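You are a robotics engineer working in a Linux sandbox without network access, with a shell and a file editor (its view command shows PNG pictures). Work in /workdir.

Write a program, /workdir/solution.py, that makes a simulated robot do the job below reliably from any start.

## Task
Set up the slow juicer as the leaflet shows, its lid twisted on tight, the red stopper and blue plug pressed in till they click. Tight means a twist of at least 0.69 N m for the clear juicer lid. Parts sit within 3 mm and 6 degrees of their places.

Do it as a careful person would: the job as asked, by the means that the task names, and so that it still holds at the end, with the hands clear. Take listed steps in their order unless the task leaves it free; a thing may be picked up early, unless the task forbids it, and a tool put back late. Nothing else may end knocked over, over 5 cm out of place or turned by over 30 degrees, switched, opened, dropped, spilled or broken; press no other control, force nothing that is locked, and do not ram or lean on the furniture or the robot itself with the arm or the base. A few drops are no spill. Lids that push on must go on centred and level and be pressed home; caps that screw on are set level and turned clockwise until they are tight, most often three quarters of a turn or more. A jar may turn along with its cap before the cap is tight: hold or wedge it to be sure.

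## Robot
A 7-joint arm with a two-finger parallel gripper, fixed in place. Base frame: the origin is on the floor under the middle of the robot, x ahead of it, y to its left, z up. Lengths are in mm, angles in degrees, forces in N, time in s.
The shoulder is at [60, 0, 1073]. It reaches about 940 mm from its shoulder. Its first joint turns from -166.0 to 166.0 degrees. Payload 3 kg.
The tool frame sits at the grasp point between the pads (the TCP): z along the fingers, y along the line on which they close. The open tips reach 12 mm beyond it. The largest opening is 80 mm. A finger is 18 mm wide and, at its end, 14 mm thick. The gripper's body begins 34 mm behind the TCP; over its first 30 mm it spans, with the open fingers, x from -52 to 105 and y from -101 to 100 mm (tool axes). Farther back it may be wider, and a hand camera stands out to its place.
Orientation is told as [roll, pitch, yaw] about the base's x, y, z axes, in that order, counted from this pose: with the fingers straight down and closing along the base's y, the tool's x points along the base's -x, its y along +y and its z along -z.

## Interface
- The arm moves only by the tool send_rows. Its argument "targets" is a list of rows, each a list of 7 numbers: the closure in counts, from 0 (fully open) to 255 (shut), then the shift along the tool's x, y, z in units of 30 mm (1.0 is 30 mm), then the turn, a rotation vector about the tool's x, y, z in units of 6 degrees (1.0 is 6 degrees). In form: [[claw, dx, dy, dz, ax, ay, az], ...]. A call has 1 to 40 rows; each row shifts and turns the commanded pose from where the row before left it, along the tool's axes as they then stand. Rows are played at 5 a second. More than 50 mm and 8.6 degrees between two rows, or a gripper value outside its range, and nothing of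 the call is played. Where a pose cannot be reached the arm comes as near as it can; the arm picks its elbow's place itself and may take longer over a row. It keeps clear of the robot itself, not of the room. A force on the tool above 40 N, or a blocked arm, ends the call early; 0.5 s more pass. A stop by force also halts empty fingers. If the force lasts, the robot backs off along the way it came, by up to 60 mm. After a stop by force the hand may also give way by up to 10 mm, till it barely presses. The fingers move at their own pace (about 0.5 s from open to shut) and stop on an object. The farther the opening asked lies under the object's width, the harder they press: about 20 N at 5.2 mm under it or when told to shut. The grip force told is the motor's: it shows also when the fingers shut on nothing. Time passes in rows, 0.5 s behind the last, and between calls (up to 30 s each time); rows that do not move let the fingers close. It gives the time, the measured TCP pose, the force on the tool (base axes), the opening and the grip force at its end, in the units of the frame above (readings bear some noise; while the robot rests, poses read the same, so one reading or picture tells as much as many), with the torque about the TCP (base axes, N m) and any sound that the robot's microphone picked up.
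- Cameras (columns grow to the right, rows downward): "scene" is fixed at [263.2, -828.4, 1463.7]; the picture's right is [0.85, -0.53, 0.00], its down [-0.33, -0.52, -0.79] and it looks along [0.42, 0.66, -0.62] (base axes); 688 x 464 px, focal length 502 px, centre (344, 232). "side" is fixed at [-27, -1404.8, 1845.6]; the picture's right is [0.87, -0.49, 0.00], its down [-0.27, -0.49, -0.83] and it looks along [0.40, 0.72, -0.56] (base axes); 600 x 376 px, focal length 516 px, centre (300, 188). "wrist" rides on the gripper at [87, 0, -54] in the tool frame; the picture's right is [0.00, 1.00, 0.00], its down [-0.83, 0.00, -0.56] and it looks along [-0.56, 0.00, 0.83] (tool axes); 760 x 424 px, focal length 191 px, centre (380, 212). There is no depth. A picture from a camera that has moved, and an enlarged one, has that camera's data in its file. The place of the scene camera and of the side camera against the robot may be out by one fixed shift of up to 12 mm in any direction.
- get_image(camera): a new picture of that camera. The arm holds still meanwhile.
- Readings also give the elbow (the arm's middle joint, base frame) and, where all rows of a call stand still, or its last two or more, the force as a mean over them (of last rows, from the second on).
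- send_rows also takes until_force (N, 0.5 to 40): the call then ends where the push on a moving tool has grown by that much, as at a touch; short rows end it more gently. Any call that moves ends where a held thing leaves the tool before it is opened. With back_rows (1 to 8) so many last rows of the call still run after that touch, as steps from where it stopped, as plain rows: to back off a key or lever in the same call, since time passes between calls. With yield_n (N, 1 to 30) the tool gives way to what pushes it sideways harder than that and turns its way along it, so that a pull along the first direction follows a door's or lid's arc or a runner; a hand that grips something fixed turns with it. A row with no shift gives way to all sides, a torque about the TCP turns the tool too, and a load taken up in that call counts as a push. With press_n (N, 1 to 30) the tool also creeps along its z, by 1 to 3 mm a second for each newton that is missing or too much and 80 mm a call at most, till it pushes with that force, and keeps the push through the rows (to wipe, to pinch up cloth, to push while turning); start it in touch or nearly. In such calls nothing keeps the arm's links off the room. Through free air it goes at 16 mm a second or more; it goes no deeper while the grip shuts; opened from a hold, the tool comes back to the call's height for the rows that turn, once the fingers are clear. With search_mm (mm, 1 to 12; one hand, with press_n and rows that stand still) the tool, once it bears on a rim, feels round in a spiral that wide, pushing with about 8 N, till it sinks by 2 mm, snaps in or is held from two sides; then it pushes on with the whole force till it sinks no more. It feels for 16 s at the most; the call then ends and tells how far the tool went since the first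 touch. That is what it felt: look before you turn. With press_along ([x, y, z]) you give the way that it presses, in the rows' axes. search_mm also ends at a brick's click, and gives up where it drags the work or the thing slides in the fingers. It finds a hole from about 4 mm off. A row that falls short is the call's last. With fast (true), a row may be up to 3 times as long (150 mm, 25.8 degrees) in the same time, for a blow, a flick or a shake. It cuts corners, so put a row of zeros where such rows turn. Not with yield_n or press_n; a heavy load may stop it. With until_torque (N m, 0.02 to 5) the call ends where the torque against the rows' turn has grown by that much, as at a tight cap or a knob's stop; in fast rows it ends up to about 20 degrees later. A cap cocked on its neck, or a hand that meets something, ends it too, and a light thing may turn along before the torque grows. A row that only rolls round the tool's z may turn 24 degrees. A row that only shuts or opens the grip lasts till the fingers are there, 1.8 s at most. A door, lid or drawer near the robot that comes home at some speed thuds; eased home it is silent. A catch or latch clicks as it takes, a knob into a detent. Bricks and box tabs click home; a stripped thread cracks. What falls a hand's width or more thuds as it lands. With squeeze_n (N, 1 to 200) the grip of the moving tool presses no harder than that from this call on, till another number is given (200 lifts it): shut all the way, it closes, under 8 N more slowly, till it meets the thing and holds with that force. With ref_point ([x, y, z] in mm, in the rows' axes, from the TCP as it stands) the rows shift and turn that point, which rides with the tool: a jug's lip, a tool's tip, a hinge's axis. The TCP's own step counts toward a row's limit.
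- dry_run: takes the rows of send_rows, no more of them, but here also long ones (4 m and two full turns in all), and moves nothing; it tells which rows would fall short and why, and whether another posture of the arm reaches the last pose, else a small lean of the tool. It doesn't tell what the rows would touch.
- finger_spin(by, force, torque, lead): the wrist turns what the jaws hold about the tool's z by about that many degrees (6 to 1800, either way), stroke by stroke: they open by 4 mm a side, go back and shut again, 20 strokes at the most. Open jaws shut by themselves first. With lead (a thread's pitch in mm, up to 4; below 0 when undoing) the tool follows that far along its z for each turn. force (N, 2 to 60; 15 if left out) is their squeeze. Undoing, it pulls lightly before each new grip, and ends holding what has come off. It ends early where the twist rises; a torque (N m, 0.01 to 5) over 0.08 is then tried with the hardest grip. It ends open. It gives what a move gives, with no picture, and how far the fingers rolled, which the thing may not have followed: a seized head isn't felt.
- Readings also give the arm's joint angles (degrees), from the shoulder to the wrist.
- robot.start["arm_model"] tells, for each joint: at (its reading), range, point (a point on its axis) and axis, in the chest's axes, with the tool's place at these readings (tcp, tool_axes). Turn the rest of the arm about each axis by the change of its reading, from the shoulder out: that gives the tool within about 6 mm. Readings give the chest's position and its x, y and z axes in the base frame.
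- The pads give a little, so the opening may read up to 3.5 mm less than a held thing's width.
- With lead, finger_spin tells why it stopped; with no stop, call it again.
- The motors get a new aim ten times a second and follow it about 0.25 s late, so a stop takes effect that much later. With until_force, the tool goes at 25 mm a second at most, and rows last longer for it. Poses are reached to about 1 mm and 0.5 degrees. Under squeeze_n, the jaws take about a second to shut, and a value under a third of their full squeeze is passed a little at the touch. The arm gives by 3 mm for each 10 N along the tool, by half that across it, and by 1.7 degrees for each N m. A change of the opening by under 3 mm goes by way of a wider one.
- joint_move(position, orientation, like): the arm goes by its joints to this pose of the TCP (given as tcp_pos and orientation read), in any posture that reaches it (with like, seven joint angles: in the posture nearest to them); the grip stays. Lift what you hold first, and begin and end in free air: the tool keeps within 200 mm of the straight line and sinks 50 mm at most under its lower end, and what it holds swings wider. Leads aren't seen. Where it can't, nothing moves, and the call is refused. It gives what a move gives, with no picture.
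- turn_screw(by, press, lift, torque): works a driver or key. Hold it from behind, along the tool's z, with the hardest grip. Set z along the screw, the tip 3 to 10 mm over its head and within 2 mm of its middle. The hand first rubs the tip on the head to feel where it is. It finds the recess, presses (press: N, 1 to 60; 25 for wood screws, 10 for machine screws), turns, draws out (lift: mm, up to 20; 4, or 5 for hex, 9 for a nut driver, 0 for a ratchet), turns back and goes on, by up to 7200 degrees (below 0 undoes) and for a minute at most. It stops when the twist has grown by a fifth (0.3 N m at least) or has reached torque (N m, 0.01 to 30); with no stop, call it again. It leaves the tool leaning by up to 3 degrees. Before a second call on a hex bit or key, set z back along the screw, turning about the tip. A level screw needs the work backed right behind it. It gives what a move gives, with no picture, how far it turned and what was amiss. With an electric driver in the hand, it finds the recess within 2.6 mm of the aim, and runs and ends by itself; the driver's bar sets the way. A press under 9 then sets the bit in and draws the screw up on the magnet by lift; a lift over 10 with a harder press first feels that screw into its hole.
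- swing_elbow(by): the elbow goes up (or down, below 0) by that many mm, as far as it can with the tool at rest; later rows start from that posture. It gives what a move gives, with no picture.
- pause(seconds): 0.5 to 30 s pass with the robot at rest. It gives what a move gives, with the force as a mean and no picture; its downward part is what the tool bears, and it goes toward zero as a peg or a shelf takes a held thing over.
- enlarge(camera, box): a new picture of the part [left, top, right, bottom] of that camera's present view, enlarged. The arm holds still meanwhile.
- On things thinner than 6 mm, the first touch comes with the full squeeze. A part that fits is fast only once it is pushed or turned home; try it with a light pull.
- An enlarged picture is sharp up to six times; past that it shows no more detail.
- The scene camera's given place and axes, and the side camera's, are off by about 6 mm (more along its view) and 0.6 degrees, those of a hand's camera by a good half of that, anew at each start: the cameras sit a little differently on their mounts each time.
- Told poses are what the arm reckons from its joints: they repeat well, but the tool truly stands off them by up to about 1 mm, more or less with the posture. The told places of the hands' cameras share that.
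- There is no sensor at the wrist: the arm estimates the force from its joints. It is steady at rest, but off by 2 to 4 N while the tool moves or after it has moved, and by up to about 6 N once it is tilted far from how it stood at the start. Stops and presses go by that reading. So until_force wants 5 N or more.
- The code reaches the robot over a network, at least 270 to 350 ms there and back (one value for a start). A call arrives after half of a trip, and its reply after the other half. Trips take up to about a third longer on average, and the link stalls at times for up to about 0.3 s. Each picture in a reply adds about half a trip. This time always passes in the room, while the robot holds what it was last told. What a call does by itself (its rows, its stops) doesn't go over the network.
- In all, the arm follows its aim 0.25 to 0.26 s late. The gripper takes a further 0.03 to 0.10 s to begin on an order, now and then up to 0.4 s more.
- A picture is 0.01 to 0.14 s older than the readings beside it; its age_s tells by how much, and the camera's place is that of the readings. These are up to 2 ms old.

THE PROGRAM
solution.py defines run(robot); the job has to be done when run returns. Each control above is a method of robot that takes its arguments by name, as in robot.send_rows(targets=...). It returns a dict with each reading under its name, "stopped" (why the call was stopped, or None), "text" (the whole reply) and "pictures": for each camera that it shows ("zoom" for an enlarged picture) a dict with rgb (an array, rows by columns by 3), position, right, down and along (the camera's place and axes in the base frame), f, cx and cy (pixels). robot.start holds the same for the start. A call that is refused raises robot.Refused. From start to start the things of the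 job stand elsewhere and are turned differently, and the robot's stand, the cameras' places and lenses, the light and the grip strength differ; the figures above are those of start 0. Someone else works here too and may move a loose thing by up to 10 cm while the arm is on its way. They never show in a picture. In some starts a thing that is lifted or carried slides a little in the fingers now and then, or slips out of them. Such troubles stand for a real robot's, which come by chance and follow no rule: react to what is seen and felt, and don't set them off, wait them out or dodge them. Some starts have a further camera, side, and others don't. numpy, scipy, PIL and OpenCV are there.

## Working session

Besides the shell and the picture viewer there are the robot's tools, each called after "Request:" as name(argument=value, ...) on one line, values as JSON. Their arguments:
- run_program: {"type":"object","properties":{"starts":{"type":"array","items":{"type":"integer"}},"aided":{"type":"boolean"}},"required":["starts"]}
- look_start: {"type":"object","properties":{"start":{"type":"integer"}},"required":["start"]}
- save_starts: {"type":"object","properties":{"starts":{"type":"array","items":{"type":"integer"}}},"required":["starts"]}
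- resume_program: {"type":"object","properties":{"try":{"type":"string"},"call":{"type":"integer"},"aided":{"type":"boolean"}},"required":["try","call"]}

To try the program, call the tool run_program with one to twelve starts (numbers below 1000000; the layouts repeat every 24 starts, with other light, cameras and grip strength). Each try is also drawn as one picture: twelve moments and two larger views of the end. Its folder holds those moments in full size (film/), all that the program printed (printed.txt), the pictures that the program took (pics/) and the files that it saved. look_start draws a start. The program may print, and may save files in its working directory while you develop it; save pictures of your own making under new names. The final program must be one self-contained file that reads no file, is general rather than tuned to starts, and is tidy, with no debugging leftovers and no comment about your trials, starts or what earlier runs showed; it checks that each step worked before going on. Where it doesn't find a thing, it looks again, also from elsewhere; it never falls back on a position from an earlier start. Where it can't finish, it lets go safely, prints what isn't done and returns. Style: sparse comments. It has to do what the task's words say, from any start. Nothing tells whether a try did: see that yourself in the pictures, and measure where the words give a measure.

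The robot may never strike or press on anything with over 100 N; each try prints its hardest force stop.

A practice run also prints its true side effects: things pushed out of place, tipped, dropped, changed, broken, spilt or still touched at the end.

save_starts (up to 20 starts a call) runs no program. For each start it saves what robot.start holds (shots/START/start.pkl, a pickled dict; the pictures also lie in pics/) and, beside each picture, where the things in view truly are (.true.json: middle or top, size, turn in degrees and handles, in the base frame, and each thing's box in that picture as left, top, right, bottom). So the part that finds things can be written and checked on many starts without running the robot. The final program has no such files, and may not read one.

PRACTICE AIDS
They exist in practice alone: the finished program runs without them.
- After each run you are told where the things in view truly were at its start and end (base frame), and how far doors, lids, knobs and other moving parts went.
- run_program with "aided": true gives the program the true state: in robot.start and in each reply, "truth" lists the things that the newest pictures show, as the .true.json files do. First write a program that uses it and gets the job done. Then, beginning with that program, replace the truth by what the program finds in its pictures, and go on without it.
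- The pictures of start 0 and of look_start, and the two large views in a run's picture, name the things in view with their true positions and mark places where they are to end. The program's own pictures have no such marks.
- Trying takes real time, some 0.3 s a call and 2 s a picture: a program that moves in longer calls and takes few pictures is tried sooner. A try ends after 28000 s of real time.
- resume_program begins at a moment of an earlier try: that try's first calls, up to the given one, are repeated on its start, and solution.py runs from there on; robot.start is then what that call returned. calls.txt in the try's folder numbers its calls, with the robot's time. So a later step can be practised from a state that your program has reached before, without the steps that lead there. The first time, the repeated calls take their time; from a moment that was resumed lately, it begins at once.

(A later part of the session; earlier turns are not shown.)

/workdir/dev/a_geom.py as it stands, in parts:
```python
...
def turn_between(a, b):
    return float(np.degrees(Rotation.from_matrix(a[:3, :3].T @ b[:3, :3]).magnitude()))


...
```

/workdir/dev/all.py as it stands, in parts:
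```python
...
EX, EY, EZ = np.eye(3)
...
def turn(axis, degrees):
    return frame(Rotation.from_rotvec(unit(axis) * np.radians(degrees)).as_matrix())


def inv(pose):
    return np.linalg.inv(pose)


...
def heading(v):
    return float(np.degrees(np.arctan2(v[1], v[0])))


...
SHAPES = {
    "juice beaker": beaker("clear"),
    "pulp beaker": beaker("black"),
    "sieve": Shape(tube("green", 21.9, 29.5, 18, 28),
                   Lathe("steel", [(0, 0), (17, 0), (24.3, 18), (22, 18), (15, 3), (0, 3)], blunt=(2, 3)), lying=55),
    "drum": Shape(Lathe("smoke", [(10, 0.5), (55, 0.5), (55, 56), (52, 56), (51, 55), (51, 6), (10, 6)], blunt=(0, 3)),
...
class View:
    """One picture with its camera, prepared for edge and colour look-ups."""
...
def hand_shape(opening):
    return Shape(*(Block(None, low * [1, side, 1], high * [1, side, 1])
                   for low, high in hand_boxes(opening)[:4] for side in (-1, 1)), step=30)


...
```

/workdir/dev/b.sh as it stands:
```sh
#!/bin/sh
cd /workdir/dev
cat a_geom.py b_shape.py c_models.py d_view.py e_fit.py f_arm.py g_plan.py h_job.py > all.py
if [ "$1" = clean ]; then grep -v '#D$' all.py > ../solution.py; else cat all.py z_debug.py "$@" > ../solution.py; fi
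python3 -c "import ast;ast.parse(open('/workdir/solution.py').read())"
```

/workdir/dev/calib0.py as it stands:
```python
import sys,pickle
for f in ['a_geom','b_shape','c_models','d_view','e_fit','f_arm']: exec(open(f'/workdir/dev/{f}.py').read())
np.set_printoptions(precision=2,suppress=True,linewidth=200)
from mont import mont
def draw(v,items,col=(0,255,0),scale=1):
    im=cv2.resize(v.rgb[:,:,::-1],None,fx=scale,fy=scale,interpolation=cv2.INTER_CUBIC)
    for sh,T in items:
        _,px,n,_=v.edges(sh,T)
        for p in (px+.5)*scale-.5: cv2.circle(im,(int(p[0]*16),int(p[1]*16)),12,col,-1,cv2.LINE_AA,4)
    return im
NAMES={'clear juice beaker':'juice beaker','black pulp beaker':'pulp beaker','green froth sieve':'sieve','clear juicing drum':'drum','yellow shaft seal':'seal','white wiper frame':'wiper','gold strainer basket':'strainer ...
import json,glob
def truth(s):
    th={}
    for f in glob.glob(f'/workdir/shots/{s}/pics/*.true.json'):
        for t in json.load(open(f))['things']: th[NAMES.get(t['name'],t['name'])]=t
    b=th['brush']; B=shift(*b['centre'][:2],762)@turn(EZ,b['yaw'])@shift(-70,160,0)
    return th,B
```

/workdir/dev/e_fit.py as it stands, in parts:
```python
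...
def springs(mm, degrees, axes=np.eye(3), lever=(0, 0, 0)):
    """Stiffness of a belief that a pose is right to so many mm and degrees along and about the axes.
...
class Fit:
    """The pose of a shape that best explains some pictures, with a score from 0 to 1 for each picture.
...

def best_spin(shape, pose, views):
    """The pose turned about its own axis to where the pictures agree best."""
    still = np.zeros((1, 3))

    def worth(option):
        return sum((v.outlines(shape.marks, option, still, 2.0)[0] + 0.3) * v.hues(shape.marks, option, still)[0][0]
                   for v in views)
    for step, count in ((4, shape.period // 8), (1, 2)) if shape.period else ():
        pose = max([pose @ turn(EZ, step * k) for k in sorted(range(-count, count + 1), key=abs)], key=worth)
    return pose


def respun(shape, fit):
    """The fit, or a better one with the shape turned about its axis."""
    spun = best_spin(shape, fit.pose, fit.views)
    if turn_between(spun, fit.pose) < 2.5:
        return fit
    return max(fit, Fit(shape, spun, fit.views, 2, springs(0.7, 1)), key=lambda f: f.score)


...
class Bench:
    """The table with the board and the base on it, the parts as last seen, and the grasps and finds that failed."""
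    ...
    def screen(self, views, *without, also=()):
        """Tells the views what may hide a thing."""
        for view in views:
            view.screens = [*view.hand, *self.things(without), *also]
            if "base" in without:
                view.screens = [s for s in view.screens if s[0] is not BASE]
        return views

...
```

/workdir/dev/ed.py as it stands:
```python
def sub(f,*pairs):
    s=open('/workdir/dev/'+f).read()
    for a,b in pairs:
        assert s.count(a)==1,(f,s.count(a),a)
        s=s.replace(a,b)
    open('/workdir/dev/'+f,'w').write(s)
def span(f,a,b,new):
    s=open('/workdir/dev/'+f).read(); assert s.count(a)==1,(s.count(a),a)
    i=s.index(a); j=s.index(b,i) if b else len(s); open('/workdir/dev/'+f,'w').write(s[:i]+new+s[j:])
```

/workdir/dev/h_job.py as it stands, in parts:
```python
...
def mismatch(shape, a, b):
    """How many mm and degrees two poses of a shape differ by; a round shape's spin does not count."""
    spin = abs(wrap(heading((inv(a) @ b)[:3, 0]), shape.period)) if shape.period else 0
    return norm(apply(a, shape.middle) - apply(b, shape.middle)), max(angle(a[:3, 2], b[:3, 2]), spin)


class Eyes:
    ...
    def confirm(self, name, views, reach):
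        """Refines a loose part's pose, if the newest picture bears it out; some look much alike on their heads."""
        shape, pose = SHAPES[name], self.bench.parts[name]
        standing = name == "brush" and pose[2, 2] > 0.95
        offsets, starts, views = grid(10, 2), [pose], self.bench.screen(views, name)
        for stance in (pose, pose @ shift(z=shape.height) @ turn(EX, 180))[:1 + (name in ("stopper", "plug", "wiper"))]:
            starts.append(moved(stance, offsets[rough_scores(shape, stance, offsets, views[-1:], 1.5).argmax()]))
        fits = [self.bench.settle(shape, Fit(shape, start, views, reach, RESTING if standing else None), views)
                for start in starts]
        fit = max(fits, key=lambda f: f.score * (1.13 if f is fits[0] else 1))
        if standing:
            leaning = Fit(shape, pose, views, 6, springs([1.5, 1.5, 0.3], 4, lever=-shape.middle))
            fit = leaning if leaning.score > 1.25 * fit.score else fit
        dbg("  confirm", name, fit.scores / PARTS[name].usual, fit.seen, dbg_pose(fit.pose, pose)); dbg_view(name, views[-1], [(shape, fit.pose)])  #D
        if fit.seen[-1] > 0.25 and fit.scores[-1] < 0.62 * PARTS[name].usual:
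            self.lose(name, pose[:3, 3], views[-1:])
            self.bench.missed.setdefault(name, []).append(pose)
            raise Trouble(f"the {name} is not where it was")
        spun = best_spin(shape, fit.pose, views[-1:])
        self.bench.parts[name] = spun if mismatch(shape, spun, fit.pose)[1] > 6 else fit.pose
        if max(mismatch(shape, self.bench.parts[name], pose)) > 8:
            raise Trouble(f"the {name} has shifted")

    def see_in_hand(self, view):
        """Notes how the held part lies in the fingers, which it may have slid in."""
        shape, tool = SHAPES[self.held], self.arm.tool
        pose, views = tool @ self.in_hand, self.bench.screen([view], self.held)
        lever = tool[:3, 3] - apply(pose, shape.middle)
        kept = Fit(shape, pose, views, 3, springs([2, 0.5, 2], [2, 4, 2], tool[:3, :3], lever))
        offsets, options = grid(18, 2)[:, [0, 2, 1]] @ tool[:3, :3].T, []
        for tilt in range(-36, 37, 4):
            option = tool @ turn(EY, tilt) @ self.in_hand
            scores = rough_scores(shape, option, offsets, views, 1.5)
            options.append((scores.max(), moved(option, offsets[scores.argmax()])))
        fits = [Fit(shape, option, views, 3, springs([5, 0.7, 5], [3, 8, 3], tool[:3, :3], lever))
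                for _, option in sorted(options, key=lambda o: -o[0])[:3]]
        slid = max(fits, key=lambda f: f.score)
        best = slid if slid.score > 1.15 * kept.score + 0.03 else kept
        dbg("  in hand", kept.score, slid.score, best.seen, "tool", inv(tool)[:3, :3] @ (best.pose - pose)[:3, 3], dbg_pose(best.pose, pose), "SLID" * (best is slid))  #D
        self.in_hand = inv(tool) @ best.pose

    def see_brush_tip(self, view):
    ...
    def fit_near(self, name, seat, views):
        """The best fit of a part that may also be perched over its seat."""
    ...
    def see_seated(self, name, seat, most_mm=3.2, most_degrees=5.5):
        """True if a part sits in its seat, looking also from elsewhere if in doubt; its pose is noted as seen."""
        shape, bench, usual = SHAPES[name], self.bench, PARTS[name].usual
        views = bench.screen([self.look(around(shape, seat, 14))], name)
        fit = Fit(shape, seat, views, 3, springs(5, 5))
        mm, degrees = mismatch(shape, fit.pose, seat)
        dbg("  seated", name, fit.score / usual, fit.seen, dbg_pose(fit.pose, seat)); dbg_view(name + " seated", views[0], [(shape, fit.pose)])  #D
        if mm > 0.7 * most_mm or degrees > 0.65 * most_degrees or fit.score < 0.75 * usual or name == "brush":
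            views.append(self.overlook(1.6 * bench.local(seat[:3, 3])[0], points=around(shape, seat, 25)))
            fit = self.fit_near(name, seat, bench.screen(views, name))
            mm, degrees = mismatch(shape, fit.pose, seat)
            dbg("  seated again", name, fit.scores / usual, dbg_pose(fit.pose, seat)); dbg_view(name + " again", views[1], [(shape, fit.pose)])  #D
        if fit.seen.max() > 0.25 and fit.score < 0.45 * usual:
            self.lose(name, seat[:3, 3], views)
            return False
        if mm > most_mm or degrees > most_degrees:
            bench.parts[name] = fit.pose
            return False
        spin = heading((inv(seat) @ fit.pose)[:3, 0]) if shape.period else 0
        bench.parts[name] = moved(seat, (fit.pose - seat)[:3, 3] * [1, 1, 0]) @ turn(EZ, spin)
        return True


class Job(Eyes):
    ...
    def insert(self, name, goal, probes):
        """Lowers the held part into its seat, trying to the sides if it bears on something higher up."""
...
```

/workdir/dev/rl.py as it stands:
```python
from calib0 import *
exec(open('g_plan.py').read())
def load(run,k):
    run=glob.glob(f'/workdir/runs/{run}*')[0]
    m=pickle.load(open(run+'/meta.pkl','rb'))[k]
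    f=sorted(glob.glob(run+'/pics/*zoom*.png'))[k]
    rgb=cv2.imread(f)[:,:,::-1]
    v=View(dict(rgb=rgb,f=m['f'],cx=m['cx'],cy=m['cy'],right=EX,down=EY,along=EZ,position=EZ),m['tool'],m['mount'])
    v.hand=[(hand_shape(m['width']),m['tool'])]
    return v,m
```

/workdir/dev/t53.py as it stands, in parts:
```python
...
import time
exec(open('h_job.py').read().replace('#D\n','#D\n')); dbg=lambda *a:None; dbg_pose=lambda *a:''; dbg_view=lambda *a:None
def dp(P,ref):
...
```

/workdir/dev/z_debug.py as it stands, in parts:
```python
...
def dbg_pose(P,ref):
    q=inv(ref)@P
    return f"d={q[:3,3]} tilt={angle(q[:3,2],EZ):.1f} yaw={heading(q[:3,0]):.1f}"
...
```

```bash
cd /workdir/dev && cat > t62.py <<'EOF'
import sys,os,time
from rl import *
def dbg(*a):pass
def sp(a,b): return round(heading((inv(a)@b)[:3,0]))
for run in sorted(glob.glob('/workdir/runs/04[28]_*'))[int(sys.argv[1])::2]:
    run=os.path.basename(run)
    M=pickle.load(open(f'/workdir/runs/{run}/meta.pkl','rb'))
    F=sorted(glob.glob(f'/workdir/runs/{run}/pics/*zoom*.png'))
    for k,m in enumerate(M):
        name=None
        if m['held'] in ('wiper','drum'): name,pose,tag=m['held'],m['tool']@m['in_hand'],'hand'
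        elif k and M[k-1]['held'] in ('wiper','drum') and M[k-1]['held'] in m['parts']: name=M[k-1]['held']; pose,tag=m['parts'][name],'seat'
        if not name: continue
        rgb=cv2.imread(F[k])[:,:,::-1]
        v=View(dict(rgb=rgb,f=m['f'],cx=m['cx'],cy=m['cy'],right=EX,down=EY,along=EZ,position=EZ),m['tool'],m['mount']); v.hand=[(hand_shape(m['width']),m['tool'])]
        b=Bench(m['base'],m['leaflet'],m['parts']); views=b.screen([v],name); sh=SHAPES[name]
        out=[]; t=time.time()
        for d in (0,-5,5,-9,9,20):
            f=Fit(sh,pose@turn(EZ,d),views,3,springs(2,2)); g=respun(sh,f)
            out.append(f"{d}:{sp(pose,f.pose)}>{sp(pose,g.pose)}({f.score:.2f},{g.score:.2f})")
        print(run,k,name,tag,' '.join(out),f'{(time.time()-t)/6:.2f}s',flush=True)
EOF
(OMP_NUM_THREADS=1 python3 t62.py 0 > o1.txt 2>&1 &  OMP_NUM_THREADS=1 python3 t62.py 1 > o2.txt 2>&1; wait); cat o1.txt o2.txt | sed 's/_start/ /' | sort -k4,5 | cut -c1-170
```

```text
042 84 27 drum hand 0:0>0(0.52,0.52) -5:-5>1(0.47,0.52) 5:5>1(0.47,0.52) -9:-9>1(0.48,0.52) 9:9>1(0.47,0.52) 20:20>1(0.45,0.52) 0.34s
042 84 31 drum hand 0:1>1(0.52,0.52) -5:-4>0(0.47,0.51) 5:4>1(0.45,0.52) -9:-9>0(0.47,0.51) 9:10>1(0.44,0.52) 20:20>1(0.44,0.51) 0.72s
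042 85 27 drum hand 0:1>1(0.56,0.56) -5:-4>-1(0.56,0.62) 5:5>-1(0.56,0.62) -9:-8>-1(0.56,0.62) 9:9>-1(0.56,0.63) 20:19>-1(0.54,0.62) 0.65s
042 86 37 drum hand 0:0>0(0.58,0.58) -5:-3>0(0.51,0.58) 5:3>178(0.53,0.53) -9:-9>178(0.49,0.52) 9:9>0(0.51,0.58) 20:20>178(0.49,0.52) 0.70s
042 87 27 drum hand 0:1>1(0.57,0.57) -5:-4>1(0.52,0.57) 5:5>1(0.55,0.57) -9:-9>1(0.51,0.57) 9:8>1(0.52,0.57) 20:21>1(0.46,0.57) 0.70s
042 88 27 drum hand 0:0>0(0.51,0.51) -5:-3>0(0.44,0.51) 5:3>0(0.45,0.51) -9:-9>0(0.44,0.51) 9:9>0(0.43,0.51) 20:19>0(0.42,0.51) 0.65s
042 89 28 drum hand 0:0>0(0.59,0.59) -5:-3>-3(0.54,0.54) 5:4>0(0.52,0.59) -9:-9>0(0.50,0.59) 9:9>0(0.48,0.59) 20:19>0(0.49,0.59) 0.65s
042 90 31 drum hand 0:0>0(0.55,0.55) -5:-3>0(0.49,0.55) 5:6>0(0.50,0.54) -9:-9>0(0.48,0.55) 9:9>0(0.48,0.54) 20:21>0(0.48,0.55) 0.65s
042 91 27 drum hand 0:-1>-1(0.51,0.51) -5:-5>-1(0.45,0.52) 5:4>-1(0.44,0.51) -9:-9>-1(0.43,0.52) 9:9>-1(0.43,0.51) 20:20>-1(0.44,0.51) 0.69s
042 96 27 drum hand 0:0>0(0.58,0.58) -5:-6>0(0.51,0.58) 5:6>0(0.49,0.58) -9:-9>0(0.47,0.58) 9:10>0(0.46,0.58) 20:20>0(0.46,0.58) 0.66s
042 97 32 drum hand 0:-1>-1(0.55,0.55) -5:-5>-1(0.46,0.54) 5:5>-1(0.47,0.54) -9:-8>-1(0.45,0.54) 9:10>-1(0.47,0.54) 20:20>-1(0.46,0.54) 0.67s
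042 98 29 drum hand 0:0>0(0.59,0.59) -5:-5>0(0.53,0.59) 5:4>0(0.55,0.59) -9:-9>0(0.53,0.59) 9:9>0(0.52,0.59) 20:20>0(0.46,0.59) 0.71s
042 99 32 drum hand 0:1>1(0.35,0.35) -5:-5>-178(0.31,0.33) 5:4>4(0.34,0.34) -9:-9>-178(0.31,0.32) 9:11>-178(0.31,0.33) 20:21>-178(0.29,0.33) 0.70s
048 104 31 drum hand 0:0>3(0.49,0.56) -5:-5>3(0.45,0.56) 5:5>3(0.49,0.56) -9:-9>3(0.46,0.56) 9:10>3(0.46,0.56) 20:20>3(0.44,0.56) 0.73s
048 105 27 drum hand 0:0>0(0.14,0.14) -5:-5>-5(0.15,0.15) 5:6>6(0.12,0.12) -9:-9>-38(0.14,0.14) 9:10>10(0.13,0.13) 20:19>-37(0.13,0.14) 0.69s
048 105 28 drum hand 0:0>0(0.54,0.54) -5:-4>0(0.47,0.53) 5:4>0(0.46,0.53) -9:-9>0(0.48,0.53) 9:9>0(0.45,0.53) 20:20>0(0.44,0.53) 0.66s
048 106 27 drum hand 0:0>0(0.58,0.58) -5:-3>0(0.52,0.58) 5:5>0(0.51,0.59) -9:-8>0(0.50,0.58) 9:8>0(0.50,0.58) 20:21>0(0.47,0.58) 0.70s
048 108 32 drum hand 0:0>-8(0.39,0.39) -5:-5>-5(0.38,0.38) 5:5>24(0.38,0.40) -9:-9>-9(0.39,0.39) 9:9>25(0.39,0.39) 20:20>-8(0.38,0.39) 0.77s
048 108 36 drum hand 0:0>0(0.57,0.57) -5:-5>0(0.52,0.57) 5:4>0(0.50,0.57) -9:-10>0(0.54,0.57) 9:10>0(0.51,0.57) 20:21>0(0.51,0.57) 0.72s
048 109 27 drum hand 0:-1>-1(0.60,0.60) -5:-6>-1(0.53,0.60) 5:5>-1(0.54,0.60) -9:-9>-1(0.51,0.60) 9:10>-1(0.54,0.60) 20:20>-1(0.54,0.60) 0.70s
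048 110 27 drum hand 0:1>1(0.50,0.50) -5:-5>179(0.41,0.43) 5:4>179(0.43,0.43) -9:-9>179(0.41,0.43) 9:9>1(0.41,0.49) 20:20>179(0.40,0.43) 0.67s
048 111 27 drum hand 0:-1>-1(0.54,0.54) -5:-5>-1(0.47,0.54) 5:5>-1(0.47,0.54) -9:-9>-1(0.44,0.54) 9:9>-1(0.47,0.54) 20:21>-1(0.47,0.54) 0.70s
048 112 27 drum hand 0:0>0(0.57,0.57) -5:-4>0(0.52,0.58) 5:5>-179(0.50,0.54) -9:-10>0(0.51,0.57) 9:11>0(0.48,0.57) 20:20>0(0.48,0.57) 0.64s
048 113 35 drum hand 0:-1>-1(0.55,0.55) -5:-4>-1(0.50,0.55) 5:4>-1(0.48,0.55) -9:-9>-1(0.47,0.56) 9:8>-1(0.45,0.55) 20:20>-1(0.45,0.55) 0.66s
048 114 31 drum hand 0:-1>-1(0.49,0.49) -5:-4>-1(0.44,0.49) 5:5>-1(0.43,0.49) -9:-9>-1(0.44,0.49) 9:9>-1(0.43,0.48) 20:20>-1(0.43,0.49) 0.63s
048 115 32 drum hand 0:-1>-1(0.54,0.54) -5:-4>-1(0.50,0.54) 5:5>-1(0.47,0.54) -9:-8>-1(0.45,0.54) 9:10>-1(0.46,0.54) 20:19>-1(0.45,0.54) 0.68s
048 115 33 drum hand 0:0>0(0.54,0.54) -5:-4>0(0.49,0.54) 5:4>0(0.46,0.54) -9:-9>0(0.46,0.54) 9:9>0(0.47,0.54) 20:20>0(0.47,0.53) 0.67s
048 121 27 drum hand 0:0>0(0.42,0.42) -5:-5>1(0.36,0.42) 5:5>1(0.38,0.42) -9:-8>1(0.34,0.42) 9:9>1(0.38,0.42) 20:20>1(0.38,0.42) 0.68s
042 84 28 drum seat 0:0>0(0.44,0.44) -5:-5>1(0.35,0.44) 5:5>1(0.35,0.45) -9:-9>1(0.37,0.44) 9:9>1(0.36,0.44) 20:20>1(0.36,0.45) 0.31s
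042 84 32 drum seat 0:0>0(0.50,0.50) -5:-5>0(0.44,0.50) 5:4>0(0.45,0.50) -9:-9>0(0.43,0.50) 9:9>0(0.43,0.50) 20:20>0(0.42,0.50) 0.69s
042 85 28 drum seat 0:0>0(0.58,0.58) -5:-4>0(0.49,0.59) 5:5>0(0.50,0.58) -9:-9>0(0.53,0.65) 9:9>0(0.52,0.59) 20:20>0(0.53,0.59) 0.67s
042 86 38 drum seat 0:0>0(0.67,0.67) -5:-5>0(0.56,0.67) 5:5>0(0.54,0.67) -9:-9>0(0.56,0.67) 9:9>0(0.55,0.67) 20:21>0(0.53,0.67) 0.65s
042 87 28 drum seat 0:0>0(0.52,0.52) -5:-5>0(0.46,0.51) 5:4>0(0.45,0.52) -9:-10>0(0.47,0.52) 9:8>0(0.43,0.52) 20:20>0(0.42,0.51) 0.72s
042 88 28 drum seat 0:0>0(0.42,0.42) -5:-4>0(0.35,0.42) 5:6>0(0.34,0.42) -9:-9>0(0.37,0.42) 9:10>0(0.35,0.42) 20:20>0(0.33,0.42) 0.68s
042 89 29 drum seat 0:0>0(0.56,0.56) -5:-4>0(0.48,0.56) 5:5>0(0.48,0.56) -9:-9>0(0.48,0.57) 9:9>0(0.47,0.56) 20:21>0(0.47,0.57) 0.65s
042 90 32 drum seat 0:0>0(0.53,0.53) -5:-5>0(0.49,0.53) 5:5>0(0.46,0.53) -9:-8>0(0.46,0.53) 9:9>0(0.43,0.53) 20:20>0(0.42,0.53) 0.68s
042 91 28 drum seat 0:0>0(0.59,0.59) -5:-5>0(0.49,0.60) 5:4>0(0.48,0.60) -9:-9>0(0.49,0.59) 9:11>0(0.50,0.60) 20:20>0(0.47,0.60) 0.68s
042 96 28 drum seat 0:0>0(0.65,0.65) -5:-5>0(0.55,0.65) 5:5>0(0.55,0.65) -9:-9>0(0.54,0.65) 9:9>0(0.54,0.65) 20:20>0(0.52,0.65) 0.64s
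042 97 33 drum seat 0:0>0(0.54,0.54) -5:-4>0(0.47,0.54) 5:5>0(0.46,0.54) -9:-10>0(0.47,0.54) 9:9>0(0.44,0.54) 20:20>0(0.44,0.54) 0.67s
042 98 30 drum seat 0:0>0(0.50,0.50) -5:-5>0(0.43,0.49) 5:4>0(0.45,0.49) -9:-9>0(0.42,0.50) 9:8>0(0.42,0.50) 20:20>0(0.41,0.49) 0.72s
042 99 33 drum seat 0:0>0(0.51,0.51) -5:-6>0(0.43,0.52) 5:4>0(0.43,0.51) -9:-9>0(0.40,0.51) 9:10>0(0.41,0.51) 20:21>0(0.40,0.51) 0.69s
048 104 32 drum seat 0:2>2(0.57,0.57) -5:-5>2(0.45,0.54) 5:5>2(0.50,0.55) -9:-9>2(0.46,0.56) 9:10>2(0.47,0.55) 20:20>2(0.48,0.55) 0.71s
048 105 29 drum seat 0:0>0(0.54,0.54) -5:-3>0(0.47,0.54) 5:5>0(0.44,0.54) -9:-8>0(0.46,0.54) 9:9>0(0.44,0.54) 20:19>0(0.45,0.53) 0.68s
048 106 28 drum seat 0:0>0(0.58,0.58) -5:-3>0(0.50,0.58) 5:5>0(0.49,0.57) -9:-8>0(0.47,0.57) 9:8>0(0.48,0.58) 20:19>0(0.48,0.58) 0.72s
048 108 33 drum seat 0:0>0(0.48,0.48) -5:-4>0(0.40,0.48) 5:5>0(0.38,0.48) -9:-10>0(0.39,0.48) 9:9>0(0.38,0.48) 20:20>0(0.37,0.48) 0.35s
048 108 37 drum seat 0:0>0(0.54,0.54) -5:-3>0(0.48,0.55) 5:6>0(0.47,0.55) -9:-8>0(0.48,0.55) 9:9>0(0.46,0.54) 20:21>0(0.46,0.54) 0.73s
048 109 28 drum seat 0:0>0(0.54,0.54) -5:-4>0(0.48,0.53) 5:5>-178(0.48,0.51) -9:-9>-179(0.47,0.51) 9:9>0(0.50,0.53) 20:20>0(0.49,0.53) 0.69s
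048 110 28 drum seat 0:0>0(0.54,0.54) -5:-5>0(0.45,0.54) 5:5>0(0.43,0.54) -9:-9>0(0.43,0.54) 9:9>0(0.44,0.54) 20:20>0(0.44,0.54) 0.66s
048 111 28 drum seat 0:0>0(0.51,0.51) -5:-4>0(0.45,0.51) 5:5>0(0.44,0.51) -9:-9>0(0.44,0.51) 9:9>0(0.45,0.51) 20:20>0(0.46,0.51) 0.69s
048 112 28 drum seat 0:0>0(0.50,0.50) -5:-4>0(0.43,0.50) 5:3>0(0.44,0.50) -9:-9>0(0.44,0.50) 9:9>0(0.42,0.50) 20:19>0(0.42,0.50) 0.64s
048 113 36 drum seat 0:0>0(0.56,0.56) -5:-5>0(0.47,0.55) 5:5>0(0.49,0.55) -9:-10>0(0.46,0.56) 9:9>0(0.47,0.55) 20:20>0(0.48,0.55) 0.66s
048 114 32 drum seat 0:0>0(0.43,0.43) -5:-4>0(0.39,0.43) 5:5>0(0.36,0.43) -9:-8>0(0.38,0.43) 9:9>0(0.36,0.43) 20:20>0(0.35,0.43) 0.64s
048 115 34 drum seat 0:0>0(0.67,0.67) -5:-4>0(0.56,0.67) 5:5>0(0.55,0.67) -9:-9>0(0.56,0.67) 9:9>0(0.55,0.67) 20:20>0(0.53,0.67) 0.68s
048 121 28 drum seat 0:0>0(0.49,0.49) -5:-5>0(0.41,0.49) 5:5>0(0.41,0.49) -9:-10>0(0.40,0.49) 9:9>0(0.41,0.49) 20:20>0(0.41,0.49) 0.69s
042 84 59 wiper hand 0:0>0(0.58,0.58) -5:-6>0(0.43,0.58) 5:0>0(0.60,0.60) -9:-9>0(0.51,0.58) 9:9>0(0.45,0.58) 20:19>0(0.39,0.58) 0.40s
042 85 62 wiper hand 0:1>1(0.63,0.63) -5:-5>1(0.53,0.64) 5:1>1(0.64,0.64) -9:-10>1(0.56,0.63) 9:10>1(0.57,0.64) 20:19>1(0.51,0.64) 0.42s
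042 86 61 wiper hand 0:0>0(0.60,0.60) -5:-2>-2(0.56,0.56) 5:6>0(0.49,0.59) -9:-11>-2(0.45,0.59) 9:7>-2(0.50,0.59) 20:19>0(0.44,0.60) 0.43s
042 87 49 wiper hand 0:-1>-1(0.55,0.55) -5:-1>-1(0.55,0.55) 5:8>-1(0.51,0.56) -9:-10>-1(0.56,0.56) 9:8>-1(0.52,0.55) 20:20>-1(0.42,0.56) 0.47s
042 88 51 wiper hand 0:1>1(0.60,0.60) -5:-5>3(0.53,0.58) 5:4>4(0.58,0.58) -9:-9>3(0.53,0.58) 9:7>3(0.56,0.58) 20:19>3(0.55,0.58) 0.44s
042 89 58 wiper hand 0:-2>-2(0.63,0.63) -5:-2>-2(0.63,0.63) 5:6>-2(0.54,0.63) -9:-11>-2(0.57,0.63) 9:9>-2(0.56,0.63) 20:20>-2(0.53,0.63) 0.42s
042 90 58 wiper hand 0:0>0(0.62,0.62) -5:-3>-3(0.56,0.56) 5:3>-1(0.55,0.61) -9:-9>-1(0.56,0.58) 9:12>0(0.50,0.62) 20:21>0(0.42,0.62) 0.43s
042 91 53 wiper hand 0:0>0(0.60,0.60) -5:-4>0(0.54,0.59) 5:3>0(0.57,0.60) -9:-9>1(0.55,0.59) 9:11>0(0.52,0.59) 20:21>0(0.51,0.59) 0.51s
042 96 49 wiper hand 0:1>10(0.53,0.62) -5:-3>10(0.45,0.61) 5:8>8(0.58,0.58) -9:-9>10(0.44,0.61) 9:10>10(0.61,0.61) 20:19>10(0.58,0.61) 0.45s
042 97 56 wiper hand 0:-2>88(0.70,0.72) -5:-2>-92(0.70,0.72) 5:8>88(0.62,0.71) -9:-11>-92(0.60,0.72) 9:8>88(0.63,0.72) 20:20>88(0.55,0.72) 0.50s
042 98 56 wiper hand 0:1>1(0.63,0.63) -5:-8>1(0.52,0.63) 5:1>1(0.63,0.63) -9:-9>1(0.54,0.63) 9:10>1(0.55,0.62) 20:20>1(0.51,0.63) 0.44s
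042 99 60 wiper hand 0:0>0(0.63,0.63) -5:-5>0(0.58,0.62) 5:1>1(0.62,0.62) -9:-10>0(0.57,0.63) 9:8>0(0.55,0.63) 20:19>0(0.51,0.62) 0.46s
048 104 53 wiper hand 0:4>4(0.59,0.59) -5:-4>5(0.54,0.61) 5:5>5(0.61,0.61) -9:-7>5(0.52,0.61) 9:8>5(0.53,0.61) 20:19>5(0.50,0.61) 0.45s
048 105 50 wiper hand 0:-1>-1(0.58,0.58) -5:-2>-2(0.57,0.57) 5:8>-1(0.52,0.57) -9:-10>-1(0.55,0.57) 9:8>-1(0.53,0.57) 20:20>-1(0.47,0.58) 0.48s
048 106 49 wiper hand 0:0>0(0.63,0.63) -5:-3>0(0.59,0.64) 5:4>1(0.58,0.64) -9:-10>0(0.62,0.63) 9:8>0(0.59,0.63) 20:21>1(0.53,0.64) 0.45s
048 108 62 wiper hand 0:0>0(0.63,0.63) -5:-5>0(0.51,0.62) 5:5>0(0.44,0.63) -9:-10>0(0.51,0.63) 9:10>0(0.44,0.63) 20:18>0(0.41,0.63) 0.42s
048 109 51 wiper hand 0:-1>-1(0.31,0.31) -5:-2>-2(0.31,0.31) 5:4>-1(0.22,0.31) -9:-10>-1(0.22,0.31) 9:9>-1(0.22,0.32) 20:20>-1(0.17,0.32) 0.42s
048 110 56 wiper hand 0:0>0(0.65,0.65) -5:-1>-1(0.63,0.63) 5:2>0(0.59,0.65) -9:-10>0(0.55,0.65) 9:8>0(0.60,0.65) 20:19>0(0.47,0.65) 0.29s
048 110 60 wiper hand 0:-1>-1(0.49,0.49) -5:-3>-3(0.52,0.52) 5:5>-2(0.41,0.52) -9:-10>-2(0.45,0.52) 9:9>-2(0.40,0.53) 20:20>-2(0.36,0.52) 0.40s
048 111 49 wiper hand 0:-1>-1(0.65,0.65) -5:-3>-3(0.63,0.63) 5:6>-1(0.58,0.64) -9:-11>-1(0.59,0.64) 9:7>-1(0.57,0.64) 20:20>-3(0.55,0.63) 0.42s
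048 112 51 wiper hand 0:0>0(0.58,0.58) -5:-4>1(0.54,0.59) 5:2>2(0.60,0.60) -9:-8>0(0.55,0.58) 9:9>1(0.51,0.58) 20:20>1(0.42,0.58) 0.42s
048 113 61 wiper hand 0:-1>-1(0.61,0.61) -5:-1>-1(0.60,0.60) 5:6>-1(0.54,0.60) -9:-10>-1(0.58,0.60) 9:9>-1(0.52,0.62) 20:20>-1(0.52,0.61) 0.41s
048 114 53 wiper hand 0:1>6(0.53,0.55) -5:-4>6(0.52,0.55) 5:6>6(0.56,0.56) -9:-7>5(0.50,0.55) 9:7>7(0.52,0.52) 20:20>6(0.43,0.55) 0.45s
048 115 64 wiper hand 0:-2>-2(0.61,0.61) -5:-3>-3(0.62,0.62) 5:7>7(0.62,0.62) -9:-11>-2(0.55,0.61) 9:7>-2(0.61,0.62) 20:19>-2(0.55,0.61) 0.42s
048 121 49 wiper hand 0:1>1(0.56,0.56) -5:-2>-2(0.51,0.51) 5:3>3(0.51,0.51) -9:-11>1(0.38,0.55) 9:9>1(0.41,0.56) 20:20>1(0.31,0.55) 0.37s
042 84 60 wiper seat 0:-4>-4(0.62,0.62) -5:-4>-4(0.62,0.62) 5:5>-4(0.50,0.62) -9:-4>-4(0.62,0.62) 9:7>-4(0.50,0.62) 20:19>-4(0.46,0.62) 0.41s
042 85 63 wiper seat 0:0>0(0.66,0.66) -5:-1>-1(0.65,0.65) 5:9>-1(0.58,0.66) -9:-9>0(0.56,0.67) 9:10>0(0.60,0.67) 20:20>0(0.52,0.67) 0.41s
042 86 62 wiper seat 0:0>0(0.63,0.63) -5:-2>-2(0.63,0.63) 5:4>-2(0.57,0.65) -9:-11>-1(0.56,0.62) 9:8>-2(0.52,0.64) 20:21>-2(0.45,0.64) 0.43s
042 87 50 wiper seat 0:0>0(0.62,0.62) -5:-1>-1(0.59,0.59) 5:8>0(0.52,0.62) -9:-10>0(0.56,0.62) 9:9>0(0.55,0.63) 20:20>0(0.43,0.62) 0.42s
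042 88 52 wiper seat 0:0>0(0.54,0.54) -5:-6>2(0.44,0.54) 5:3>3(0.53,0.53) -9:-10>2(0.43,0.54) 9:10>2(0.44,0.54) 20:20>2(0.42,0.53) 0.45s
042 89 59 wiper seat 0:2>2(0.62,0.62) -5:-5>3(0.58,0.63) 5:3>3(0.63,0.63) -9:-7>3(0.59,0.63) 9:11>3(0.54,0.63) 20:21>2(0.47,0.62) 0.43s
042 90 59 wiper seat 0:0>0(0.59,0.59) -5:-3>1(0.55,0.58) 5:3>3(0.56,0.56) -9:-9>1(0.47,0.57) 9:10>1(0.51,0.57) 20:20>1(0.46,0.58) 0.45s
042 91 54 wiper seat 0:1>1(0.58,0.58) -5:-5>0(0.48,0.58) 5:3>0(0.56,0.58) -9:-8>0(0.49,0.57) 9:10>0(0.49,0.58) 20:20>0(0.45,0.58) 0.45s
042 96 50 wiper seat 0:0>9(0.50,0.58) -5:-4>9(0.45,0.58) 5:7>7(0.57,0.57) -9:-9>8(0.42,0.58) 9:8>8(0.58,0.58) 20:19>8(0.46,0.57) 0.46s
042 97 57 wiper seat 0:0>0(0.72,0.72) -5:-5>-90(0.61,0.71) 5:0>0(0.71,0.71) -9:-9>-90(0.61,0.71) 9:10>90(0.64,0.71) 20:18>90(0.59,0.71) 0.46s
042 98 57 wiper seat 0:0>0(0.67,0.67) -5:0>0(0.67,0.67) 5:9>0(0.58,0.67) -9:-9>0(0.60,0.67) 9:10>0(0.60,0.67) 20:20>0(0.54,0.67) 0.44s
042 99 61 wiper seat 0:-1>-1(0.61,0.61) -5:-2>-2(0.60,0.60) 5:7>-1(0.51,0.60) -9:-10>-1(0.55,0.59) 9:8>-1(0.51,0.60) 20:20>-2(0.45,0.60) 0.45s
048 104 54 wiper seat 0:2>2(0.63,0.63) -5:-6>2(0.51,0.63) 5:2>2(0.63,0.63) -9:-8>2(0.49,0.63) 9:11>2(0.58,0.63) 20:21>2(0.47,0.63) 0.45s
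048 105 51 wiper seat 0:0>0(0.61,0.61) -5:-2>-2(0.56,0.56) 5:8>0(0.56,0.61) -9:-10>0(0.58,0.61) 9:9>0(0.56,0.61) 20:20>0(0.45,0.61) 0.44s
048 106 50 wiper seat 0:0>0(0.67,0.67) -5:-2>-2(0.65,0.65) 5:5>0(0.61,0.67) -9:-10>0(0.61,0.67) 9:10>0(0.60,0.67) 20:20>0(0.55,0.66) 0.41s
048 108 63 wiper seat 0:0>0(0.67,0.67) -5:-3>0(0.55,0.67) 5:4>0(0.54,0.67) -9:-10>0(0.53,0.67) 9:9>0(0.49,0.67) 20:18>0(0.47,0.67) 0.42s
048 109 52 wiper seat 0:-1>-1(0.31,0.31) -5:-1>-1(0.31,0.31) 5:6>-1(0.21,0.32) -9:-9>0(0.22,0.31) 9:9>-1(0.23,0.32) 20:19>-1(0.18,0.31) 0.41s
048 110 57 wiper seat 0:1>1(0.48,0.48) -5:-5>3(0.46,0.50) 5:4>4(0.49,0.49) -9:-10>3(0.43,0.50) 9:10>3(0.44,0.50) 20:20>3(0.40,0.50) 0.17s
048 110 61 wiper seat 0:0>0(0.54,0.54) -5:-2>-2(0.56,0.56) 5:5>0(0.50,0.54) -9:-9>-1(0.47,0.56) 9:9>-1(0.46,0.56) 20:20>-1(0.38,0.56) 0.43s
048 111 50 wiper seat 0:0>0(0.61,0.61) -5:-2>-2(0.62,0.62) 5:7>-1(0.57,0.62) -9:-6>-1(0.60,0.63) 9:8>-1(0.58,0.62) 20:20>-1(0.52,0.63) 0.44s
048 112 52 wiper seat 0:0>0(0.57,0.57) -5:-4>0(0.49,0.57) 5:2>2(0.54,0.54) -9:-9>1(0.46,0.58) 9:9>0(0.48,0.57) 20:20>0(0.42,0.57) 0.44s
048 113 62 wiper seat 0:0>0(0.62,0.62) -5:-4>0(0.56,0.62) 5:8>0(0.56,0.62) -9:-10>0(0.59,0.61) 9:9>0(0.55,0.61) 20:20>0(0.48,0.61) 0.44s
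048 114 54 wiper seat 0:2>2(0.59,0.59) -5:-6>3(0.49,0.59) 5:4>4(0.58,0.58) -9:-9>3(0.49,0.59) 9:8>3(0.51,0.59) 20:20>3(0.50,0.58) 0.43s
048 115 65 wiper seat 0:-1>-1(0.66,0.66) -5:-2>-2(0.64,0.64) 5:8>-1(0.63,0.66) -9:-10>-1(0.62,0.66) 9:9>-1(0.64,0.65) 20:19>-1(0.59,0.66) 0.41s
048 121 50 wiper seat 0:-1>-1(0.45,0.45) -5:-2>-2(0.40,0.40) 5:4>-1(0.36,0.45) -9:-8>0(0.36,0.45) 9:8>0(0.36,0.45) 20:20>-1(0.32,0.45) 0.36s
```

```bash
cd /workdir/dev && cat > /tmp/e62.py <<'EOF'
import sys; sys.path.insert(0,'/workdir/dev')
from ed import *
sub('e_fit.py',
('def best_spin(shape, pose, views):\n    """The pose turned about its own axis to where the pictures agree best."""',
 'def best_spin(shape, pose, views, most=180):\n    """The pose turned about its own axis, by so many degrees at most, to where the pictures agree best."""'),
("((4, shape.period // 8), (1, 2))","((4, min(most, shape.period // 2) // 4), (1, 2))"),
('''    """The fit, or a better one with the shape turned about its axis."""
    spun = best_spin(shape, fit.pose, fit.views)
''','''    """The fit, or a better one with the shape turned a little about its axis."""
    spun = best_spin(shape, fit.pose, fit.views, 32)
'''))
sub('h_job.py',
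("spun if mismatch(shape, spun, fit.pose)[1] > 6 else fit.pose","spun if turn_between(spun, fit.pose) > 4.5 else fit.pose"),
("        self.in_hand = inv(tool) @ best.pose\n","        self.in_hand = inv(tool) @ respun(shape, best).pose\n        dbg('  respun', dbg_pose(tool @ self.in_hand, best.pose))  #D\n"),
("        fit = Fit(shape, seat, views, 3, springs(5, 5))\n","        fit = respun(shape, Fit(shape, seat, views, 3, springs(5, 5)))\n"),
("            fit = self.fit_near(name, seat, bench.screen(views, name))\n","            fit = respun(shape, self.fit_near(name, seat, bench.screen(views, name)))\n"))
EOF
python3 /tmp/e62.py; grep -n "def turn_between" -A4 a_geom.py; grep -n "Fit(" e_fit.py | head -30; grep -n "wiper" ../runs/042_start97/printed.txt | head -2; python3 - <<'EOF'
import re,glob
for r in ('042_start97','042_start96','048_start114','048_start104'):
    for f in glob.glob(f'/workdir/runs/{r}/*'):
        pass
    print(r,[l.strip()[:150] for l in open(f'/workdir/runs/{r}/log.txt') if 'wiper' in l and 'view' not in l and 'check' not in l][:12])
EOF
```

```text
70:def turn_between(a, b):
71-    return float(np.degrees(Rotation.from_matrix(a[:3, :3].T @ b[:3, :3]).magnitude()))
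72-
73-
74-def heading(v):
104:    fits = [Fit(BASE, pose, [view], 4, springs(8, [0.5, 0.5, 3]))
174:    return max(fit, Fit(shape, spun, fit.views, 2, springs(0.7, 1)), key=lambda f: f.score)
179:    return Fit(shape, best_spin(shape, pose, views), views, 3)
198:                fit = Fit(BASE, pose, [view], 7, springs([30, 30, 0.1], [0.1, 0.1, 20]))
211:    fits = [Fit(LEAFLET, pose, views, 12, springs([30, 30, 0.1], [0.1, 0.1, 10]))
295:        fits = [Fit(core, pose, facing, 1.2 * step + 1 + 3 * perched)
324:        rested = Fit(shape, moved(pose, (*sideways, rise)), views, 3, RESTING)
042_start97 ['locate wiper [None, 0.64] d=[-402.7 -167.4    0.1] tilt=0.1 yaw=164.3', 'MOVE wiper True 1.82 0.0 23.3 t 417.3', 'confirm wiper [1.2] [1.] d=[ 0.1 -0.3  0. ] tilt=0.1 yaw=8.6', 'TROUBLE the wiper has shifted t 424.3', 'MOVE wiper True 1.82 0.0 23.3 t 432.6', 'confirm wiper [1.1] [1.] d=[1.1 0.2 0.1] tilt=0.1 yaw=1.3', 'confirm wiper [1.2 1.3] [1. 1.] d=[-0.7  0.3  0.1] tilt=0.1 yaw=-0.0', 'seated wiper 1.12 [1.] d=[ 0.8 -0.7  0.2] tilt=0.1 yaw=0.2']
042_start96 ['locate wiper [None, 0.56] d=[-412.5 -138.8    0.1] tilt=0.2 yaw=149.3', 'MOVE wiper True 1.82 0.0 23.3 t 353.5', 'confirm wiper [1.1] [1.] d=[-0.6 -0.3 -0.2] tilt=0.2 yaw=1.7', 'confirm wiper [1.1 1. ] [1.  0.9] d=[-0.  -0.2 -0.1] tilt=0.0 yaw=0.3', 'seated wiper 0.77 [0.9] d=[ 0.9  0.1 -0.5] tilt=0.1 yaw=-0.3']
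048_start114 ['locate wiper [None, 0.64] d=[-349.1 -209.9    0.1] tilt=0.0 yaw=98.4', 'MOVE wiper True 1.97 0.0 23.3 t 463.5', 'confirm wiper [1.1] [1.] d=[ 0.2 -0.9 -0. ] tilt=0.1 yaw=-0.9', 'confirm wiper [1.1 1.1] [1.  0.9] d=[-0.2 -0.2  0.1] tilt=0.0 yaw=-0.1', 'seated wiper 0.99 [0.9] d=[-0.3  0.2  0.1] tilt=0.1 yaw=2.3']
048_start104 ['locate wiper [None, 0.63] d=[-344.8 -195.4    0.2] tilt=0.1 yaw=170.0', 'MOVE wiper True 2.22 0.0 23.3 t 430.8', 'confirm wiper [1.2] [1.] d=[ 0.2  0.1 -0.1] tilt=0.0 yaw=-0.3', 'confirm wiper [1.2 1.2] [1. 1.] d=[-0.   0.1  0.1] tilt=0.0 yaw=0.0', 'seated wiper 1.05 [0.9] d=[ 0.6 -0.9 -0.6] tilt=0.2 yaw=2.1']
```

```bash
cd /workdir/dev && cat x7.py; cat q.sh
```

```text
SHARE=0.5
class Dropper(Job):
    def travel(self, goal):
        if self.held in self.todo and self.held in self.handled:
            arm=self.arm; self.todo.remove(self.held)
            route=plan_route(arm.tool, goal, Room(self.bench, self.held), arm.width, (SHAPES[self.held], self.in_hand))
            k=int(self.rng.integers(0,max(1,min(len(route)-1,30))))
            poses=route[:k+3]; steps=[inv(a)@b for a,b in zip([arm.tool,*poses],poses)]
            wide=255*(1-min(arm.width+14,80)/80)
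            rows=[[255. if i<k else wide,*map(float,s[:3,3]/30),*map(float,Rotation.from_matrix(s[:3,:3]).as_rotvec(degrees=True)/6)] for i,s in enumerate(steps)]
            arm.note(self.robot.send_rows(targets=rows)); arm.claw=wide; arm.follow([arm.tool]); arm.grip(0)
            dbg("DROP",self.held,k,len(route),self.bench.local((arm.tool@self.in_hand)[:3,3]),"w",arm.width,"t",_N[0])
            raise Trouble("dropped")
        return super().travel(goal)
    def work_on(self,name):
        try:
            self.count[name]=self.count.get(name,0)+1
            if self.count[name]>7 or self.blocked.get(name,0)>1: raise Stuck("gave up")
            return super().work_on(name)
        except Trouble as t:
            if "cannot get" in str(t): self.blocked[name]=self.blocked.get(name,0)+1
            raise
        except Stuck as s:
            dbg("FAILED",name,s); print("FAILED",name,s)
            dbg_scene(self.robot,"fail",apply(self.bench.base,(0,-40,40)),130)
            if name=="drum": raise
            for n in {"juice beaker":["sieve"],"lid":["hopper","pusher"],"hopper":["pusher"]}.get(name,[]): self.loose.remove(n)
            return True
def run(robot):
    job=Dropper(robot); job.rng=np.random.default_rng(int(abs(sum(robot.start['pictures']['scene']['position']))*10))
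    job.todo=[n for n in PARTS if job.rng.random()<SHARE]; job.count={}; job.blocked={}
    print("drops",job.todo)
    try:
        job.set_up(); print("end",job.lid_tight)
    except (Stuck,Trouble) as t: print("stopped",t,job.loose)
#!/bin/sh
python3 /workdir/dev/s.py "$@" | sed -E 's/\[(tip False 0\.[3-9][0-9]* \[ ?-?0\. +-?0\. +-?[01]\.|beside 0.0|click 17 snap)[^]]*(\] t[^]]*)?\]//g; s/\[seated again (brush|seal)[^]]*\][^]]*\][^]]*\]//g; s/\/ stopped in row [0-9]+: the held thing left the tool[^[]*//g; s/ +/ /g'
```

```bash
cd /workdir/dev && python3 - <<'EOF'
s=open('x7.py').read().replace('SHARE=0.5','SHARE=0.25')
s=s.replace('''    def work_on(self,name):''','''    spun=0
    def take(self,move):
        super().take(move)
        if move.name=="drum" or move.name=="wiper" and self.spun:
            d=self.rng.choice([-10,-7,7,10]); self.in_hand=self.in_hand@turn(EZ,d); dbg("TROUBLE spin belief",move.name,float(d))
    def hover(self,move):
        move,goal=super().hover(move)
        if move.name=="wiper" and move.final and not self.spun:
            self.spun=1; self.in_hand=self.in_hand@turn(EZ,9); dbg("TROUBLE spin at seat")
        return move,goal
    def work_on(self,name):''')
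open('x9.py','w').write(s)
EOF
./b.sh x9.py
```

```text
(no output)
```

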